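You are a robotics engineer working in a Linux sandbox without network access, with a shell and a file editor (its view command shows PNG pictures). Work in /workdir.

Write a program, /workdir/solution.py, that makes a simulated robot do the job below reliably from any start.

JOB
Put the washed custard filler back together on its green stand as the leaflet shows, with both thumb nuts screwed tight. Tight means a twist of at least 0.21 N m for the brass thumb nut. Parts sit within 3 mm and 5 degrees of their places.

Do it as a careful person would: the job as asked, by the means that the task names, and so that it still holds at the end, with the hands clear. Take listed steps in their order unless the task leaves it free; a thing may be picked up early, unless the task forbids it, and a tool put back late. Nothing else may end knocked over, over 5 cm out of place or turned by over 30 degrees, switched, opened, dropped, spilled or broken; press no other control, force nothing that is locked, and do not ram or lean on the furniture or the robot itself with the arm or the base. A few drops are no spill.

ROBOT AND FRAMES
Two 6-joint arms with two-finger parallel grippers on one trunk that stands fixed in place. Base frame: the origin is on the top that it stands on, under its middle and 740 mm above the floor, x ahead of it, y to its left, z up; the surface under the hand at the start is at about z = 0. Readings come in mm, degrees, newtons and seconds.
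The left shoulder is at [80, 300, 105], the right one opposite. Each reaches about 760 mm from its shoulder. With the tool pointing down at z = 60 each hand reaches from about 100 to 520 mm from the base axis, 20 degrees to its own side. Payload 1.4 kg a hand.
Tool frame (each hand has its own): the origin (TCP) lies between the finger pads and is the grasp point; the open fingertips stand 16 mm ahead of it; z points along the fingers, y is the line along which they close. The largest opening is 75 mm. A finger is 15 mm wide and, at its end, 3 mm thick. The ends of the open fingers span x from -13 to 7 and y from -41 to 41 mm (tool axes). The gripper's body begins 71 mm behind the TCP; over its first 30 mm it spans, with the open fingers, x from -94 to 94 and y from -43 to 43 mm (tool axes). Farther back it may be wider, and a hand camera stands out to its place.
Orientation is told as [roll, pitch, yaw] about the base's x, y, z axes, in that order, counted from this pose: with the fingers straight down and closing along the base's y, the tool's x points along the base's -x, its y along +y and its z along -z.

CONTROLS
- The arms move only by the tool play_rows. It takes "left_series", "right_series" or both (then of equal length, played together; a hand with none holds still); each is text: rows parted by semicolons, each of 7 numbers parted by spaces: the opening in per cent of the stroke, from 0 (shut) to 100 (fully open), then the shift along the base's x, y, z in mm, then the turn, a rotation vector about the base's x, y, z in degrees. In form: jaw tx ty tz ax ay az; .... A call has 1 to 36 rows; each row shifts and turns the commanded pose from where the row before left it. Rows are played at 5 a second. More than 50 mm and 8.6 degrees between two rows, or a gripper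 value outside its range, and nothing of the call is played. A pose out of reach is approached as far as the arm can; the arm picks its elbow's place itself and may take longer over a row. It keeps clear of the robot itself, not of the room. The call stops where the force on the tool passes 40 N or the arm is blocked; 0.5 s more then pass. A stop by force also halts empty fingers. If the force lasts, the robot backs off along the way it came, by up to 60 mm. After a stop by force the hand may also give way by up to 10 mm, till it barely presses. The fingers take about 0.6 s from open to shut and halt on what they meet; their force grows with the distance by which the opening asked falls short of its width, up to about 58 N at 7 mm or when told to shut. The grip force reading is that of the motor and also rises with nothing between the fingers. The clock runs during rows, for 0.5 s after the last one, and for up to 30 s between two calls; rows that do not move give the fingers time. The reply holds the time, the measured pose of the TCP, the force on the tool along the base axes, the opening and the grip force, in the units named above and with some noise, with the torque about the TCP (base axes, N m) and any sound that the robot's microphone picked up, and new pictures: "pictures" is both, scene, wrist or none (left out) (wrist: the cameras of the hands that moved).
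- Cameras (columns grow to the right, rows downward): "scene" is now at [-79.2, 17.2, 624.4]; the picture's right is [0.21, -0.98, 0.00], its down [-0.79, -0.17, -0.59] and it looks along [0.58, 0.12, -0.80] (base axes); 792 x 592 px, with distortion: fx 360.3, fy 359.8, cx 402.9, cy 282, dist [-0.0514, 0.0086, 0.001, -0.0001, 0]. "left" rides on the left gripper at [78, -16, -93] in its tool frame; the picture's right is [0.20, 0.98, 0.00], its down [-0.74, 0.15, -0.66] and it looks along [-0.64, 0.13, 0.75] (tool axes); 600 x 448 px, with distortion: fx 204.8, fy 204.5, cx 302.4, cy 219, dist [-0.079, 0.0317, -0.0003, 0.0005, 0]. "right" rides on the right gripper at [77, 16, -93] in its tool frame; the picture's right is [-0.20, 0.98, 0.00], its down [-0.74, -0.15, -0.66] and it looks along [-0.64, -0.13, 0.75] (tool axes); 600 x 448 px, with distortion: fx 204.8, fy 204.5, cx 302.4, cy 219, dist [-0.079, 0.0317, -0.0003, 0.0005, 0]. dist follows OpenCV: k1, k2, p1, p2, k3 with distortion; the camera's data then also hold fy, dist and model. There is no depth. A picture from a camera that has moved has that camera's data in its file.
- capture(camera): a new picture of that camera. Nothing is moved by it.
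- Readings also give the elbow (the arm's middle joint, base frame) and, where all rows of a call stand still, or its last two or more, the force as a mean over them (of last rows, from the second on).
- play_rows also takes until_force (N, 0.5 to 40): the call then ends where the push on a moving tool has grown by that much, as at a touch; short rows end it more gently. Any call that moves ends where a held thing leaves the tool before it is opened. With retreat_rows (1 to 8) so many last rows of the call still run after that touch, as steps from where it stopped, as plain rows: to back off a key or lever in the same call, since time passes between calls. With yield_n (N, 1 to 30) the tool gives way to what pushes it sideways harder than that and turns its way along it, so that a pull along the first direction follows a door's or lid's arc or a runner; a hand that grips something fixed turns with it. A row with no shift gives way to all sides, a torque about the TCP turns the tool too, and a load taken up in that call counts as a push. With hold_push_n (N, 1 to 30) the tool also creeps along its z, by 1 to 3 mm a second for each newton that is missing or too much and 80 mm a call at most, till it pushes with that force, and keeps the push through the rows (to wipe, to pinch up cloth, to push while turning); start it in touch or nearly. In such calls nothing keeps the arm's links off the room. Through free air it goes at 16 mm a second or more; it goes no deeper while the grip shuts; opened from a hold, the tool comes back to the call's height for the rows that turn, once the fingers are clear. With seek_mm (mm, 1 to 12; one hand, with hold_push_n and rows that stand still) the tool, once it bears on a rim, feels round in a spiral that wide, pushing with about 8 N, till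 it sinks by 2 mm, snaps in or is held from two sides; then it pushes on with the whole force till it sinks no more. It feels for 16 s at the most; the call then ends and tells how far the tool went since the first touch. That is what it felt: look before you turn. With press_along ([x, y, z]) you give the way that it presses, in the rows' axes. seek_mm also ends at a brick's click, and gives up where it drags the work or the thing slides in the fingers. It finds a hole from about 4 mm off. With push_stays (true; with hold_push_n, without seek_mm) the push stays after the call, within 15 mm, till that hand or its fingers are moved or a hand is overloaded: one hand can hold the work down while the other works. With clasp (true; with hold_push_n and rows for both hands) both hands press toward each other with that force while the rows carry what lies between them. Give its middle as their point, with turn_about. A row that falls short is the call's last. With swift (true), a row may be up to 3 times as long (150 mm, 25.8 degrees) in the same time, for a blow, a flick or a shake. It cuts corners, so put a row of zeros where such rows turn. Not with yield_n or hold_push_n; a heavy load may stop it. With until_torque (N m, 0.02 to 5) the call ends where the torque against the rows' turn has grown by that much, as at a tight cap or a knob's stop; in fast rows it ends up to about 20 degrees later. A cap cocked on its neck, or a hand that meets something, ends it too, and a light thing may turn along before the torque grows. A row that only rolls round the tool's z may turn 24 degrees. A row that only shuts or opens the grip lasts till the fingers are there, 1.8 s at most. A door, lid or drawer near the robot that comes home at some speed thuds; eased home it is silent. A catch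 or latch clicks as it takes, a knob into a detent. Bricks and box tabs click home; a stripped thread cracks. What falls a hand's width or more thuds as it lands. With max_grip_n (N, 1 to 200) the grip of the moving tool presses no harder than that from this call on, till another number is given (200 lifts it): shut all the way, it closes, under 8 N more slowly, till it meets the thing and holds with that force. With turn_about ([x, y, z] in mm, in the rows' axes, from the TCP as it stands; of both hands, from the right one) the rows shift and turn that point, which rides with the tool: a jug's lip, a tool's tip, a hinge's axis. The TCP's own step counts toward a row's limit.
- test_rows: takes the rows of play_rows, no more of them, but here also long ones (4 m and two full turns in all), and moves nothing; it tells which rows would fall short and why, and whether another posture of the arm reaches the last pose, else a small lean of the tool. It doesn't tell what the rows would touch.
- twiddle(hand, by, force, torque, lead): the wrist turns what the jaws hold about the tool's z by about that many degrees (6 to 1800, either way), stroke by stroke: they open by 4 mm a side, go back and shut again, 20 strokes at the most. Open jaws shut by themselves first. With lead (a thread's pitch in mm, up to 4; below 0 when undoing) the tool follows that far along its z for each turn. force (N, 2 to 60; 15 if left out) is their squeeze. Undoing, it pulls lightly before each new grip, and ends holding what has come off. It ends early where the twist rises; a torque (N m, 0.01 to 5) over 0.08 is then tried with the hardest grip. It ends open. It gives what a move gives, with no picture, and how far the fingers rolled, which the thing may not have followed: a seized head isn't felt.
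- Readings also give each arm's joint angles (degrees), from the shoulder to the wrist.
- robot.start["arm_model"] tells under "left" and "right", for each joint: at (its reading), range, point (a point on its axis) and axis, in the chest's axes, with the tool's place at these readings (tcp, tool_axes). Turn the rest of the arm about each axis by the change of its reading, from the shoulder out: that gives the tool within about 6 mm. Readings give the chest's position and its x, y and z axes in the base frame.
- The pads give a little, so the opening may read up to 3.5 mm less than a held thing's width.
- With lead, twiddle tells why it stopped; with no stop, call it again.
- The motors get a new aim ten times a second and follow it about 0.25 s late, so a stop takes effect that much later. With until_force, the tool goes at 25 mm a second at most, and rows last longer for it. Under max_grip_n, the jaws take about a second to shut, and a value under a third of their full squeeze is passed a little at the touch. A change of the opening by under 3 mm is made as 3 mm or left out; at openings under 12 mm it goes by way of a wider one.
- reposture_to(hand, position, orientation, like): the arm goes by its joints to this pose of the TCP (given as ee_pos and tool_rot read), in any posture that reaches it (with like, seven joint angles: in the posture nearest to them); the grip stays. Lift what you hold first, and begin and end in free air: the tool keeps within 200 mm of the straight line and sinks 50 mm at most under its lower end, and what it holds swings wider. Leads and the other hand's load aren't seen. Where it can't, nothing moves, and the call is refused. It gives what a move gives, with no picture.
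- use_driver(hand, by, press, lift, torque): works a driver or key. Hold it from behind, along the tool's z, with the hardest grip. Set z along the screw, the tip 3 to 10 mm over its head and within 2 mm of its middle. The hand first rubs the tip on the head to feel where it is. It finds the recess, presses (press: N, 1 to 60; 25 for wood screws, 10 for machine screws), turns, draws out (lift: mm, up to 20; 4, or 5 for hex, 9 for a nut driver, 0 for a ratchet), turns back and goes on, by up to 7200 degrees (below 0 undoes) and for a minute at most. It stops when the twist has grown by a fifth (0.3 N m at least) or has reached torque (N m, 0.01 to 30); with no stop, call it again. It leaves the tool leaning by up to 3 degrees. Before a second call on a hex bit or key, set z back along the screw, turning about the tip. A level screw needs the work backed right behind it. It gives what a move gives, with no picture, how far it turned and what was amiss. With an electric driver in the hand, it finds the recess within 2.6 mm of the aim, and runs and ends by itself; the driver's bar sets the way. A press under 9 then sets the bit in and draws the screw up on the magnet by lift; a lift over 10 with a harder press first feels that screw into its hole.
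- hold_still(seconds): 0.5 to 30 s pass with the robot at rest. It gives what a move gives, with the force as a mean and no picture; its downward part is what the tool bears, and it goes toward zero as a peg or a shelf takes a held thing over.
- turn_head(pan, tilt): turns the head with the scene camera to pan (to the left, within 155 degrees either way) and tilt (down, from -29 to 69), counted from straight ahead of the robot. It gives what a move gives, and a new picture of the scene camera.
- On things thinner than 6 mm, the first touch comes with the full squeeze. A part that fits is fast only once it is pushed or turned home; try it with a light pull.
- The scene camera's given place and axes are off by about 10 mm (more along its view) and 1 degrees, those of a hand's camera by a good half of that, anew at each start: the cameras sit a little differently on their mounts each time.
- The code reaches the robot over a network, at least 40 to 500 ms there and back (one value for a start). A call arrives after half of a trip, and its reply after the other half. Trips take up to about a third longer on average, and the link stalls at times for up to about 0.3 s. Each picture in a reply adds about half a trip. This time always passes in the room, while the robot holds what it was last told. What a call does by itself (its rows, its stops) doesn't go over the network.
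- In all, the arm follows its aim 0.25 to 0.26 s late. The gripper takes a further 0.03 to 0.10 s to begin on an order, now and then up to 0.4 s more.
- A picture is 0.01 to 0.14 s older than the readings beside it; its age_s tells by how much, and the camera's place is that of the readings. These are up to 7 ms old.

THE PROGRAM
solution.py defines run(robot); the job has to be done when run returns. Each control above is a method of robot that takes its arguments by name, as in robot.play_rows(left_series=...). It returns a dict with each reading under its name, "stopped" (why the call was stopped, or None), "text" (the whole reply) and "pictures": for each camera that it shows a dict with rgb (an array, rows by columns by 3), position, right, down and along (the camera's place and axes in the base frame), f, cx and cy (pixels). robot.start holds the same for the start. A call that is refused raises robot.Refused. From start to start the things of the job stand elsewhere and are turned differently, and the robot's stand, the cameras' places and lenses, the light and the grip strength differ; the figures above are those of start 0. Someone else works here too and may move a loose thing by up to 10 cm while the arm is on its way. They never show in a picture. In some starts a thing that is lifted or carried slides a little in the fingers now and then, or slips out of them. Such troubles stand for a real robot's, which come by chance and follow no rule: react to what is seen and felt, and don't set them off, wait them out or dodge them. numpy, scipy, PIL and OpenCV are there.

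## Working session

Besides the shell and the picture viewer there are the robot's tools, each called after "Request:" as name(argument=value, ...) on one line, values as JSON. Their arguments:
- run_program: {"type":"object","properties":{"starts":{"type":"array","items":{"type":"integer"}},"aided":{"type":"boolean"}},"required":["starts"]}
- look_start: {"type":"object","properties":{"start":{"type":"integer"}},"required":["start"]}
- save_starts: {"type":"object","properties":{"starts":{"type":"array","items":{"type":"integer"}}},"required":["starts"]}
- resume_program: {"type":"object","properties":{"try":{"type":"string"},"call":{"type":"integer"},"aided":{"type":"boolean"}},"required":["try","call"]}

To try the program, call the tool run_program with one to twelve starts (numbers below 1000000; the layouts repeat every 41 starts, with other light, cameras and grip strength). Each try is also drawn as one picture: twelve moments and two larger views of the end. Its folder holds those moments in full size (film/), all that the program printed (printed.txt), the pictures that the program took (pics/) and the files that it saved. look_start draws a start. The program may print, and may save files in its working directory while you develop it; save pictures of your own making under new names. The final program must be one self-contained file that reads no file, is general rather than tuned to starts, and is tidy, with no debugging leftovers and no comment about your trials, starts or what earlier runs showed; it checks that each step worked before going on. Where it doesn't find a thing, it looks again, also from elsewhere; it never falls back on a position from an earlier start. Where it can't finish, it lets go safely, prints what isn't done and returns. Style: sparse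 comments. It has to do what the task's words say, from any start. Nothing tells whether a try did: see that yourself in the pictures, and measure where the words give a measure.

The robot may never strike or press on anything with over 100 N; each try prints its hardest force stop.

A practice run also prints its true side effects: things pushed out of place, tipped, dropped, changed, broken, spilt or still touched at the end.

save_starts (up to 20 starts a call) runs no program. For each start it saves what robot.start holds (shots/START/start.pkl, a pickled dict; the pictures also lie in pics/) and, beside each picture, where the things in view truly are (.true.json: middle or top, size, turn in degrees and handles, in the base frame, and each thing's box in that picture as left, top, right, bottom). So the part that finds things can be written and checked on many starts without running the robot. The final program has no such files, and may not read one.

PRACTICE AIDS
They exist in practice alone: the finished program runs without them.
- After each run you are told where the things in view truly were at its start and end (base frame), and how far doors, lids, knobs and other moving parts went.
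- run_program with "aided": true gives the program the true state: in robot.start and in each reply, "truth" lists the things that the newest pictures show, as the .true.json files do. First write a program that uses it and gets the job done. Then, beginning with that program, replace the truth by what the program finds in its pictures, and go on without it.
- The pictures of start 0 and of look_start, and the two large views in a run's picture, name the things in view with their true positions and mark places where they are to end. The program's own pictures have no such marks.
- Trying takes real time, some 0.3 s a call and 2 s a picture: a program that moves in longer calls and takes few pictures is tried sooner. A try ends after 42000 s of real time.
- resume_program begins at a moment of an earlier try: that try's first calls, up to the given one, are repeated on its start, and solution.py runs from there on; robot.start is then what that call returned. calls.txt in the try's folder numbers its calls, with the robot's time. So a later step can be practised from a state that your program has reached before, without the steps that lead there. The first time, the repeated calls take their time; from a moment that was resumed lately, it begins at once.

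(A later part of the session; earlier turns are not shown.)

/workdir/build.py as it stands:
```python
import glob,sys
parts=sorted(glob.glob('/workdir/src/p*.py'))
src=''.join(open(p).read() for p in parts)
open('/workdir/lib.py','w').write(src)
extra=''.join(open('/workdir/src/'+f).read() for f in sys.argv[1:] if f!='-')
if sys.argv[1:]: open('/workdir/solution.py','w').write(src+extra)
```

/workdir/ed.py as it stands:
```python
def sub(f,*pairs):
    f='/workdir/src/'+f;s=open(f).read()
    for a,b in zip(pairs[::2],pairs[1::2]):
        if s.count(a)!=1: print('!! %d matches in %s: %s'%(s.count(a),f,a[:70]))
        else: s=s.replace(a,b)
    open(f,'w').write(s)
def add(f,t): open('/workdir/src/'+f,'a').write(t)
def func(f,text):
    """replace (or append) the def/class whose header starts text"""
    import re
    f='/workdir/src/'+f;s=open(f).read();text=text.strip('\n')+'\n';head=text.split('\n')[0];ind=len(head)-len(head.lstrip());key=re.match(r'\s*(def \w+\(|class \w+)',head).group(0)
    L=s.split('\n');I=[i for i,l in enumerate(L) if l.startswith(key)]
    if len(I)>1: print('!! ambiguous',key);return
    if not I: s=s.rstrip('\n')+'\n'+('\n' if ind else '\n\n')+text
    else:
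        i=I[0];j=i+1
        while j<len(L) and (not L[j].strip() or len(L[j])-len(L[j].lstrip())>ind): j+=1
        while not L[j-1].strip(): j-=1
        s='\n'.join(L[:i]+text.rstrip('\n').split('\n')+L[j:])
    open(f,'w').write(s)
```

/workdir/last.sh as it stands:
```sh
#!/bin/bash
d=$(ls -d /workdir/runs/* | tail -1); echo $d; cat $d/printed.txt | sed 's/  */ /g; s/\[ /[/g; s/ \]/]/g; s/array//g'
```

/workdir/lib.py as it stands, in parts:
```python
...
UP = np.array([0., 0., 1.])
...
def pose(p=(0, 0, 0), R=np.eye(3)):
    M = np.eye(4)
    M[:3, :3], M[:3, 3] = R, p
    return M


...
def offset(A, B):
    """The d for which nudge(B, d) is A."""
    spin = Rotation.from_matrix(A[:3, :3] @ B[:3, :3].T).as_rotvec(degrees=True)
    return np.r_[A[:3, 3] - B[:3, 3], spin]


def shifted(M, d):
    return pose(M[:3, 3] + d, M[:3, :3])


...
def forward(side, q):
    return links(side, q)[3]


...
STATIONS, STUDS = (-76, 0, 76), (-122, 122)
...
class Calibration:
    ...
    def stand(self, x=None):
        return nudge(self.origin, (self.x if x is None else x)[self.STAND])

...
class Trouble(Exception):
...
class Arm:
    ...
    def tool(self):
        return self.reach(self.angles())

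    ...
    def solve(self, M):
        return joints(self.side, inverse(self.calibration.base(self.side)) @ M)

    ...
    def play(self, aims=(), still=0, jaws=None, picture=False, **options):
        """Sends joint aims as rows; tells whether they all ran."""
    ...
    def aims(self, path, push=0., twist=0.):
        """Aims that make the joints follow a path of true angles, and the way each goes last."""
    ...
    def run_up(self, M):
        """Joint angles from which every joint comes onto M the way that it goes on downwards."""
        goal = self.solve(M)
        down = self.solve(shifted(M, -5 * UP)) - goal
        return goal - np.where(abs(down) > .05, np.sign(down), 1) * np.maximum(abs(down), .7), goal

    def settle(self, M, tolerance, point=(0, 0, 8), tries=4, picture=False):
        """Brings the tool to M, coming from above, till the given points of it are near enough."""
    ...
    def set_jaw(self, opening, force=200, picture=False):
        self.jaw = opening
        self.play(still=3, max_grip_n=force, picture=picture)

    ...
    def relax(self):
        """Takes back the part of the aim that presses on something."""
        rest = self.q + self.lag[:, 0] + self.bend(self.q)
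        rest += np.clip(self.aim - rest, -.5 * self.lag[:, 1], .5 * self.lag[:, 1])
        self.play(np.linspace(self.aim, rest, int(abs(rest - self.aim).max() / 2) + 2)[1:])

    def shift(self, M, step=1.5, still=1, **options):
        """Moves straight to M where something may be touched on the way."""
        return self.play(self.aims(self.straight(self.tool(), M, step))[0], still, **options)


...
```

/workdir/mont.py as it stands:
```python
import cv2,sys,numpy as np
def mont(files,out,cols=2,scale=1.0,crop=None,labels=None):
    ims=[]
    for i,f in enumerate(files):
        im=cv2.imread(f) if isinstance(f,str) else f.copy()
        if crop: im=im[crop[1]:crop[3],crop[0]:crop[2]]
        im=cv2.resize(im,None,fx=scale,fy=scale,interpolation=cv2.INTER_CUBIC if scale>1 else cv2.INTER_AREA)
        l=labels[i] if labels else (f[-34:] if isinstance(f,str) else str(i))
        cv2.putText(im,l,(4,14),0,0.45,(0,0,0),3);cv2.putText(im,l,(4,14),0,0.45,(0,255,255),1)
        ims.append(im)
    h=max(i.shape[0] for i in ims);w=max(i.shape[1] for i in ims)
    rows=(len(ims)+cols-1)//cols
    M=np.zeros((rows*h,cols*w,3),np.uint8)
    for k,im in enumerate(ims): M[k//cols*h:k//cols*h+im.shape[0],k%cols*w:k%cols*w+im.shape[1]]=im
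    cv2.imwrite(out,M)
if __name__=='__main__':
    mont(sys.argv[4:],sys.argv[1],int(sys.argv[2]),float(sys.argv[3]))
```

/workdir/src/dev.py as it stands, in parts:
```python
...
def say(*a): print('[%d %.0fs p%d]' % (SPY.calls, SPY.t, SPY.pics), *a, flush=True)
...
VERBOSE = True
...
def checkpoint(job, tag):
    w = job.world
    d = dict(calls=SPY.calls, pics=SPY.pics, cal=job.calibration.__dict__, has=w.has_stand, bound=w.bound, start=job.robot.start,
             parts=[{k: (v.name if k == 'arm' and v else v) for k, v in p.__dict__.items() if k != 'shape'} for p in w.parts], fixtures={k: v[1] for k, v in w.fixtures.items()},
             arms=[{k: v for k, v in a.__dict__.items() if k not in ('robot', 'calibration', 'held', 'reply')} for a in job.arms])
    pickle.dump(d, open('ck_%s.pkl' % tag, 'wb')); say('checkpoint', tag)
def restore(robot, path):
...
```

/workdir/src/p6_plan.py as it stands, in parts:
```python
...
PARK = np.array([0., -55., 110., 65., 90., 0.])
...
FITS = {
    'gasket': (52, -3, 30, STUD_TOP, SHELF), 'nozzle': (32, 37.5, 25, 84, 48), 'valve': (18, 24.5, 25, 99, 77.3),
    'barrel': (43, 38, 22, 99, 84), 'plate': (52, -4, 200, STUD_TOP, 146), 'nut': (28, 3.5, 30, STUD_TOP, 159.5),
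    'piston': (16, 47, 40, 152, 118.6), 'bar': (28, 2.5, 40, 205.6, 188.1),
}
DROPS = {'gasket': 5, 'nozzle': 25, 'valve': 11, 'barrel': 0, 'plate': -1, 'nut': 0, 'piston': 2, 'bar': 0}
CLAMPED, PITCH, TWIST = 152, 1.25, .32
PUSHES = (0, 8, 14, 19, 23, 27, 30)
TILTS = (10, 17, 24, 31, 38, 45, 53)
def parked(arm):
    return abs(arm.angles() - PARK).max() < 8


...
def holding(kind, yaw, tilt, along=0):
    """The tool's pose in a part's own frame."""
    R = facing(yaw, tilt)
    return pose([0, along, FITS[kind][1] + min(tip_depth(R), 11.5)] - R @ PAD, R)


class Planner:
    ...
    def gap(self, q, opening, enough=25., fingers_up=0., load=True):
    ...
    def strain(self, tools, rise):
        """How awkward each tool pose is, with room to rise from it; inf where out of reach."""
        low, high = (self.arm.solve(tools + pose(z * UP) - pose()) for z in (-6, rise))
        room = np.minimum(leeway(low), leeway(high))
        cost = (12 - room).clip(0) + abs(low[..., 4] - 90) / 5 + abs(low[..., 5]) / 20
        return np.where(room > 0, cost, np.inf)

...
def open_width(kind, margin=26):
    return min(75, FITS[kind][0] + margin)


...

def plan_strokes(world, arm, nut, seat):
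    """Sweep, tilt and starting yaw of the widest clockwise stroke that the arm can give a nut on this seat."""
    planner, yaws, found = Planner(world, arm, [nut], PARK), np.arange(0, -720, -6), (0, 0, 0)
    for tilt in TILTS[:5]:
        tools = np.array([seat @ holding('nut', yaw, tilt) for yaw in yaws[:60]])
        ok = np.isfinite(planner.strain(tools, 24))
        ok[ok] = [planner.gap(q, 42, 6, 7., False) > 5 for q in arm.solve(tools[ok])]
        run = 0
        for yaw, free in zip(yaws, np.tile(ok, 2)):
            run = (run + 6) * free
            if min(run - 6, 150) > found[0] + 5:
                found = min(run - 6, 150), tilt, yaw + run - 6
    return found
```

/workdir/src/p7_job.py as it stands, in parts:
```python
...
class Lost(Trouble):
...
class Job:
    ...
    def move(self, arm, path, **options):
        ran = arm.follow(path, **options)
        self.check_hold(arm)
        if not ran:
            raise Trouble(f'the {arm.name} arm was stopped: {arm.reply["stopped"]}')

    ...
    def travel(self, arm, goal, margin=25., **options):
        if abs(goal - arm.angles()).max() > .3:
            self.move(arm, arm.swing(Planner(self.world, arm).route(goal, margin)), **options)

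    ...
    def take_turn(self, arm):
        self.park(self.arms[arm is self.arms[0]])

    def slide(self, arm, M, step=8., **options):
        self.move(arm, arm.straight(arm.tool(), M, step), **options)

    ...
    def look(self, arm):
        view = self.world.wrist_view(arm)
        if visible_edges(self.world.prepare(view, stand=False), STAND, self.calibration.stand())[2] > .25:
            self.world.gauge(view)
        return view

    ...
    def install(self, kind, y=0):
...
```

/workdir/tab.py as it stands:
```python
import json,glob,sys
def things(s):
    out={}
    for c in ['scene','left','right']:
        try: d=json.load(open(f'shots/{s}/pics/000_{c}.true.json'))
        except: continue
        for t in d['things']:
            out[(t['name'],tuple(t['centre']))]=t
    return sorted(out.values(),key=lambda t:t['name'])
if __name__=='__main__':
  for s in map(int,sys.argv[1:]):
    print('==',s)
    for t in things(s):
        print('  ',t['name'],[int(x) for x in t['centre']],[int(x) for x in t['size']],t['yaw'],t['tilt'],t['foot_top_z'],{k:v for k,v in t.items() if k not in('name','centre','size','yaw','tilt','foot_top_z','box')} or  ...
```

Request:
resume_program(try="041_start0", call=462, aided=true)

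```text
start 0: the program ran to its end; ended at 1880 s after 225 calls; force stops 0; side effects: none; picture: runs/042_start0/film.png
truly, at the start (base frame, mm): custard filler stand middle [315.0, 50.0, 84.0], turned -90.0 degrees; white nozzle middle [408.0, 368.0, 26.0], turned 17.0 degrees; white nozzle middle [209.0, 99.0, 26.0], turned -172.0 degrees; white nozzle middle [131.0, 104.0, 26.0], turned -152.0 degrees; blue gasket middle [255.0, -260.0, 18.0], turned -90.0 degrees; red valve middle [245.0, 420.0, 42.0], turned -90.0 degrees; red valve middle [245.0, 350.0, 42.0], turned -90.0 degrees; red valve middle [245.0, 280.0, 42.0], turned -90.0 degrees; amber barrel middle [355.0, 473.0, 31.0], turned 30.0 degrees; amber barrel middle [208.0, 32.0, 31.0], turned 175.0 degrees; amber barrel middle [167.0, 487.0, 31.0], turned -76.0 degrees; clamp plate middle [345.0, -260.0, 19.0], turned -90.0 degrees; wooden push bar middle [460.0, -266.0, 21.0], turned 52.0 degrees; black piston middle [490.0, -60.0, 44.0], turned -4.0 degrees; black piston middle [452.0, 250.0, 44.0], turned -57.0 degrees; black piston middle [461.0, 91.0, 44.0], turned 20.0 degrees
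truly, at the end (base frame, mm): custard filler stand middle [315.0, 50.0, 84.0], turned -90.0 degrees; blue gasket middle [315.0, 50.0, 82.0], turned -90.0 degrees; red valve middle [471.0, -40.0, 9.0], turned -33.0 degrees; amber barrel middle [315.0, 51.0, 115.0], turned -46.0 degrees; amber barrel middle [314.0, -25.0, 115.0], turned 174.0 degrees; amber barrel middle [314.0, 127.0, 115.0], turned -121.0 degrees; clamp plate middle [315.0, 50.0, 149.0], turned -90.0 degrees; wooden push bar middle [460.0, -266.0, 22.0], turned 52.0 degrees; black piston middle [490.0, -60.0, 44.0], turned -4.0 degrees; black piston middle [452.0, 250.0, 44.0], turned -57.0 degrees; black piston middle [461.0, 91.0, 44.0], turned 20.0 degrees; brass thumb nut middle [315.0, 172.0, 160.0], turned 22.0 degrees; brass thumb nut middle [314.0, -72.0, 160.0], turned 26.0 degrees; leaflet middle [639.0, 50.0, 133.0], turned -90.0 degrees
0, 25.0)] [(149.0, -90.0)]
[650 1805s p217] 122 cmd 46 tool 44.3 0.18 [ 1.1 -2.2  0.2] [(160.0, 25.0)] [(149.0, -90.0)]
[651 1807s p218] 122 cmd 54 tool 52.5 0.15 [ 2.2 -1.9  1.3] [(160.0, 25.0)] [(149.0, -90.0)]
[652 1808s p219] 122 cmd 62 tool 59.1 0.4 [ 1.7 -2.3  1.8] [(160.0, 25.0)] [(149.0, -90.0)]
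[653 1810s p220] 122 cmd 70 tool 67.9 0.27 [-1.4 -0.1  0.2] [(160.0, 25.0)] [(149.0, -90.0)]
[654 1812s p221] 122 cmd 78 tool 76.2 0.22 [-2.1  0.6  0.2] [(160.0, 25.0)] [(149.0, -90.0)]
[655 1814s p222] 122 cmd 86 tool 84.2 0.18 [-2.5  0.1 -0.2] [(160.0, 25.0)] [(149.0, -90.0)]
[656 1816s p223] 122 cmd 94 tool 91.7 0.34 [-1.7 -1.   1.2] [(160.0, 25.0)] [(149.0, -90.0)]
[657 1818s p224] 122 cmd 102 tool 100.3 0.23 [-2.5 -0.3 -0.3] [(160.0, 25.0)] [(149.0, -90.0)]
[658 1820s p225] 122 cmd 110 tool 108.9 0.17 [-2.1 -0.1  0.9] [(160.0, 25.0)] [(149.0, -90.0)]
[659 1822s p226] 122 cmd 118 tool 116.3 0.25 [-2.1 -1.   0. ] [(160.0, 25.0)] [(149.0, -90.0)]
[663 1831s p227] end [(160.0, 25.0)]
[663 1831s p227] checkpoint n663
[669 1844s p228] 122 cmd 8 tool 4.3 0.62 [ 0.8 -2.2  2.4] [(160.0, 24.0)] [(149.0, -90.0)]
[670 1846s p229] 122 cmd 16 tool 13.8 0.36 [ 2.2 -2.2  2.7] [(160.0, 24.0)] [(149.0, -90.0)]
[671 1848s p230] 122 cmd 24 tool 22.5 0.11 [ 1.5 -1.7  1.5] [(160.0, 24.0)] [(149.0, -90.0)]
[672 1850s p231] 122 cmd 32 tool 28.3 0.62 [ 1.8 -3.   1.9] [(160.0, 24.0)] [(149.0, -90.0)]
[673 1852s p232] 122 cmd 40 tool 35.5 0.65 [ 2.1 -3.7  2.1] [(160.0, 24.0)] [(149.0, -90.0)]
[674 1853s p233] 122 cmd 48 tool 45.4 0.4 [ 1.7 -1.9  1.9] [(160.0, 23.0)] [(149.0, -90.0)]
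[675 1855s p234] 122 cmd 56 tool 53.9 0.24 [ 1.8 -1.7  1.3] [(160.0, 23.0)] [(149.0, -90.0)]
[676 1857s p235] 122 cmd 64 tool 59.7 0.58 [ 1.6 -2.7  1.7] [(160.0, 23.0)] [(149.0, -90.0)]
[677 1859s p236] 122 cmd 72 tool 68.0 0.59 [-1.3 -1.2  1.2] [(160.0, 23.0)] [(149.0, -90.0)]
[678 1861s p237] 122 cmd 80 tool 77.5 0.32 [-1.1 -0.3  0.3] [(160.0, 23.0)] [(149.0, -90.0)]
[679 1863s p238] 122 cmd 88 tool 85.6 0.34 [-1.5  0.5  0.1] [(160.0, 23.0)] [(149.0, -90.0)]
[680 1865s p239] 122 cmd 96 tool 91.6 0.78 [-1.8 -2.3  0. ] [(160.0, 23.0)] [(149.0, -90.0)]
[681 1867s p240] 122 cmd 104 tool 100.7 0.53 [-2.3 -0.1  0.1] [(160.0, 22.0)] [(149.0, -90.0)]
[682 1869s p241] 122 cmd 112 tool 109.9 0.27 [-1.2  1.2 -0.5] [(160.0, 22.0)] [(149.0, -90.0)]
[683 1871s p242] 122 cmd 120 tool 117.5 0.38 [-2.2 -0.4  0.2] [(160.0, 22.0)] [(149.0, -90.0)]
[687 1880s p243] end [(160.0, 22.0)]
[687 1880s p243] checkpoint n687
```

```bash
cd /workdir; ./last.sh | sed 's/\[[0-9]* [0-9]*s p[0-9]*\] //; s/\[(149.0, -90.0)\]//; s/cmd //; s/tool //' | awk '{ if ($1=="end"||$1=="checkpoint"||$1=="!!") print; else printf "%s/%s/%s/%s ", $2,$3,$4,$9 }' | sed 's/\.0)\]//g' | fold -w 220
```

```text
/// 30/29.0/0.05/-123 60/59.2/0.09/-154 90/89.5/0.11/176 120/119.7/0.05/145 30/28.6/0.07/115 60/58.4/0.07/85 90/88.3/0.11/55 120/117.9/0.22/32 30/27.2/0.27/31 38/35.9/0.21/30 46/44.5/0.06/30 76/74.5/0.15/30 84/81.7/0.25/
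29 92/89.7/0.28/29 100/98.0/0.19/29 108/106.7/0.11/28 116/114.2/0.3/28 30/26.9/0.3/28 38/35.4/0.18/27 46/44.1/0.13/27 76/74.4/0.12/27 106/104.2/0.13/26 114/113.0/0.14/26 122/119.4/0.3/26 30/27.5/0.29/25 38/34.6/0.35/25 4
6/44.2/0.03/25 !! play_rows stopped in row 7 (left hand): the held thing left the tool; the commanded pose is now the measured one {}
76/65.7/0.06/25 106/106.1/0.02/25 114/114.3/0.07/25 122/122.4/0.03/25 end [(160.0, 25
checkpoint n518
30/29.0/0.11/-148 60/59.0/0.12/-177 90/89.9/0.12/153 120/119.6/0.16/124 128/127.5/0.17/116 30/28.9/0.21/93 38/36.8/0.18/86 46/44.9/0.21/78 54/53.1/0.22/71 62/61.1/0.26/63 70/69.2/0.26/55 78/77.2/0.29/48 86/85.4/0.35/42 9
4/93.5/0.23/42 102/101.7/0.14/42 110/110.2/0.11/42 118/117.3/0.28/41 126/125.6/0.23/40 30/29.1/0.31/39 38/37.2/0.24/39 46/45.9/0.11/39 76/75.0/0.22/33 84/83.8/0.17/33 92/90.9/0.38/33 100/98.7/0.36/33 108/107.0/0.2/33 116
/115.9/0.06/33 124/123.6/0.28/33 30/29.7/0.17/30 38/36.4/0.35/30 46/45.0/0.28/30 54/53.5/0.18/30 62/61.4/0.23/30 70/68.9/0.41/29 78/77.1/0.23/28 86/85.7/0.12/28 116/115.8/0.13/28 124/124.0/0.1/28 30/29.6/0.15/27 38/36.9/
0.32/27 46/44.5/0.35/27 54/53.2/0.22/27 62/62.0/0.09/27 92/92.2/0.04/26 122/122.0/0.06/26 end [(160.0, 26
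checkpoint n589
30/27.7/0.32/25 38/35.8/0.25/25 46/44.6/0.17/25 54/52.5/0.15/25 62/59.3/0.38/25 70/68.0/0.23/25 78/76.8/0.13/25 108/107.4/0.15/25 116/115.0/0.24/25 30/27.4/0.34/25 38/35.5/0.28/25 46/44.2/0.18/25 54/52.3/0.15/25 62/58.9/
0.37/25 70/67.9/0.25/25 78/76.5/0.13/25 108/107.2/0.16/25 116/114.7/0.24/25 30/27.2/0.36/25 38/35.6/0.3/25 46/44.3/0.19/25 54/52.6/0.11/25 84/82.4/0.15/25 92/89.3/0.39/25 100/98.1/0.28/25 108/106.5/0.16/25 116/114.6/0.2/
25 30/27.5/0.34/25 38/35.7/0.31/25 46/44.4/0.18/25 54/52.3/0.12/25 84/82.8/0.17/25 92/89.9/0.29/25 100/98.0/0.25/25 108/106.9/0.15/25 116/114.7/0.2/25 30/27.5/0.29/25 38/35.3/0.27/25 46/44.3/0.18/25 54/52.5/0.15/25 62/59
.1/0.4/25 70/67.9/0.27/25 78/76.2/0.22/25 86/84.2/0.18/25 94/91.7/0.34/25 102/100.3/0.23/25 110/108.9/0.17/25 118/116.3/0.25/25 end [(160.0, 25
checkpoint n663
8/4.3/0.62/24 16/13.8/0.36/24 24/22.5/0.11/24 32/28.3/0.62/24 40/35.5/0.65/24 48/45.4/0.4/23 56/53.9/0.24/23 64/59.7/0.58/23 72/68.0/0.59/23 80/77.5/0.32/23 88/85.6/0.34/23 96/91.6/0.78/23 104/100.7/0.53/22 112/109.9/0.2
7/22 120/117.5/0.38/22 end [(160.0, 22
checkpoint n687
```

```bash
cd /workdir
cat > /tmp/e.py <<'E'
from ed import *
func('p6_plan.py','''
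def plan_strokes(world, arm, nut, seat):
    """Sweep, tilt and starting yaw of the widest clockwise stroke that the arm can give a nut on this seat.
    Sweeps are whole facets of the knurl, so that a new grip does not turn the nut."""
    planner, found = Planner(world, arm, [nut], PARK), (0, 0, 0)
    for tilt in TILTS[:6]:
        tools = np.array([seat @ holding('nut', yaw, tilt) for yaw in range(0, -360, -5)])
        ok = np.isfinite(planner.strain(tools, 24))
        ok[ok] = [planner.gap(q, open_width('nut', 14), 6, 7., False) > 5 for q in arm.solve(tools[ok])]
        run = best = 0
        for k, free in enumerate(np.tile(ok, 2)):
            run = (run + 5) * free
            if run > best:
                best, middle = run, run / 2 - 2.5 - 5 * k
        sweep = min((best - 5) // 30 * 30, 120)
        if sweep > found[0]:
            found = sweep, tilt, middle + sweep / 2
    return found
''')
sub('p6_plan.py','152, 1.25, .32','152, 1.25, .36')
func('p7_job.py','''
    def screw(self, nut, lowest=CLAMPED - 2, firm=False):
        """Turns a nut down to a height or till it resists; tells whether it does and how far it was turned."""
        y = nut.seat[1, 3]
        plans = [plan_strokes(self.world, arm, nut, self.calibration.stand() @ pose([0, y, CLAMPED])) for arm in self.arms]
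        arm, (sweep, tilt, yaw) = max(zip(self.arms, plans), key=lambda option: option[1][0] + 35 * (not parked(option[0])))
        if sweep <= 0:
            raise Trouble('a nut cannot be turned')

        def at(angle, higher=0.):
            height = max(nut.seat[2, 3] - PITCH * angle / 360, CLAMPED) + higher
            return self.calibration.stand() @ pose([0, y, height]) @ holding('nut', yaw - angle, tilt)

        def arc(start, end, step=7.):
            return arm.solve(np.array([at(a) for a in np.linspace(start, end, int(abs(end - start) / step) + 2)[1:]]))

        self.take_turn(arm)
        arm.jaw = open_width('nut', 14)
        self.travel(arm, arm.run_up(at(0, 24))[0], 15)
        arm.settle(at(0, 16), 1.2, tries=2, picture=True)
        self.look(arm)
        arm.shift(at(0), 3)
        resists, turned = False, 0.
        while not resists and nut.seat[2, 3] > lowest + .05:
            end = min(sweep, (nut.seat[2, 3] - lowest) / PITCH * 360)
            arm.play(still=6, jaws=[0] * 6, max_grip_n=200 if firm else 25)
            if abs(arm.opening - FITS['nut'][0]) > 5:
                raise Lost('the nut is not on its stud')
            arm.play(arm.aims(arc(0, end, 1.8 if firm else 7), 1)[0], 1, until_torque=TWIST if firm else .15)
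            angle = max(-offset(arm.tool(), at(0))[5], 0)
            say('stroke', round(angle, 1), nut.seat[2, 3].round(2), arm.force, arm.moment, arm.opening)
            resists = 'torque' in str(arm.reply['stopped']) or not firm and arm.moment[2] > .22
            if resists:
                arm.relax()
            arm.set_jaw(open_width('nut', 14))
            nut.seat, turned = shifted(nut.seat, -PITCH * angle / 360 * UP), turned + angle
            if not resists and nut.seat[2, 3] > lowest + .05:
                self.move(arm, arc(angle, 0))
        self.slide(arm, shifted(arm.tool(), 24 * UP), 6, picture=True)
        return resists, turned
''')
open('src/x1.py','w').write('''
def tr(arm, name):
    return [(t['centre'], t['yaw'], t['tilt']) for t in arm.reply.get('truth', []) if name in t['name'] and t['centre'][2] > 100]
def run(robot):
    global VERBOSE
    job = restore(robot, '/workdir/runs/041_start0/ck_loose.pkl'); w = job.world; cal = job.calibration; VERBOSE = False
    a, b = sorted([p for p in w.parts if p.kind == 'nut'], key=lambda p: p.seat[1, 3])
    say(job.screw(a, 152.25)); say(job.screw(b)); say(job.screw(a)); say(job.screw(a, firm=True)); say(job.screw(b, firm=True)); say(job.screw(a, firm=True))
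    checkpoint(job, 'tight')
    for y in STATIONS:
        job.install('piston', y); say([tr(a, 'piston') for a in job.arms])
    checkpoint(job, 'piston')
    job.install('bar'); say([tr(a, 'bar') for a in job.arms])
''')
E
PYTHONPATH=. python /tmp/e.py && python build.py dev.py x1.py && python -c "import solution"
```

```text
(no output)
```

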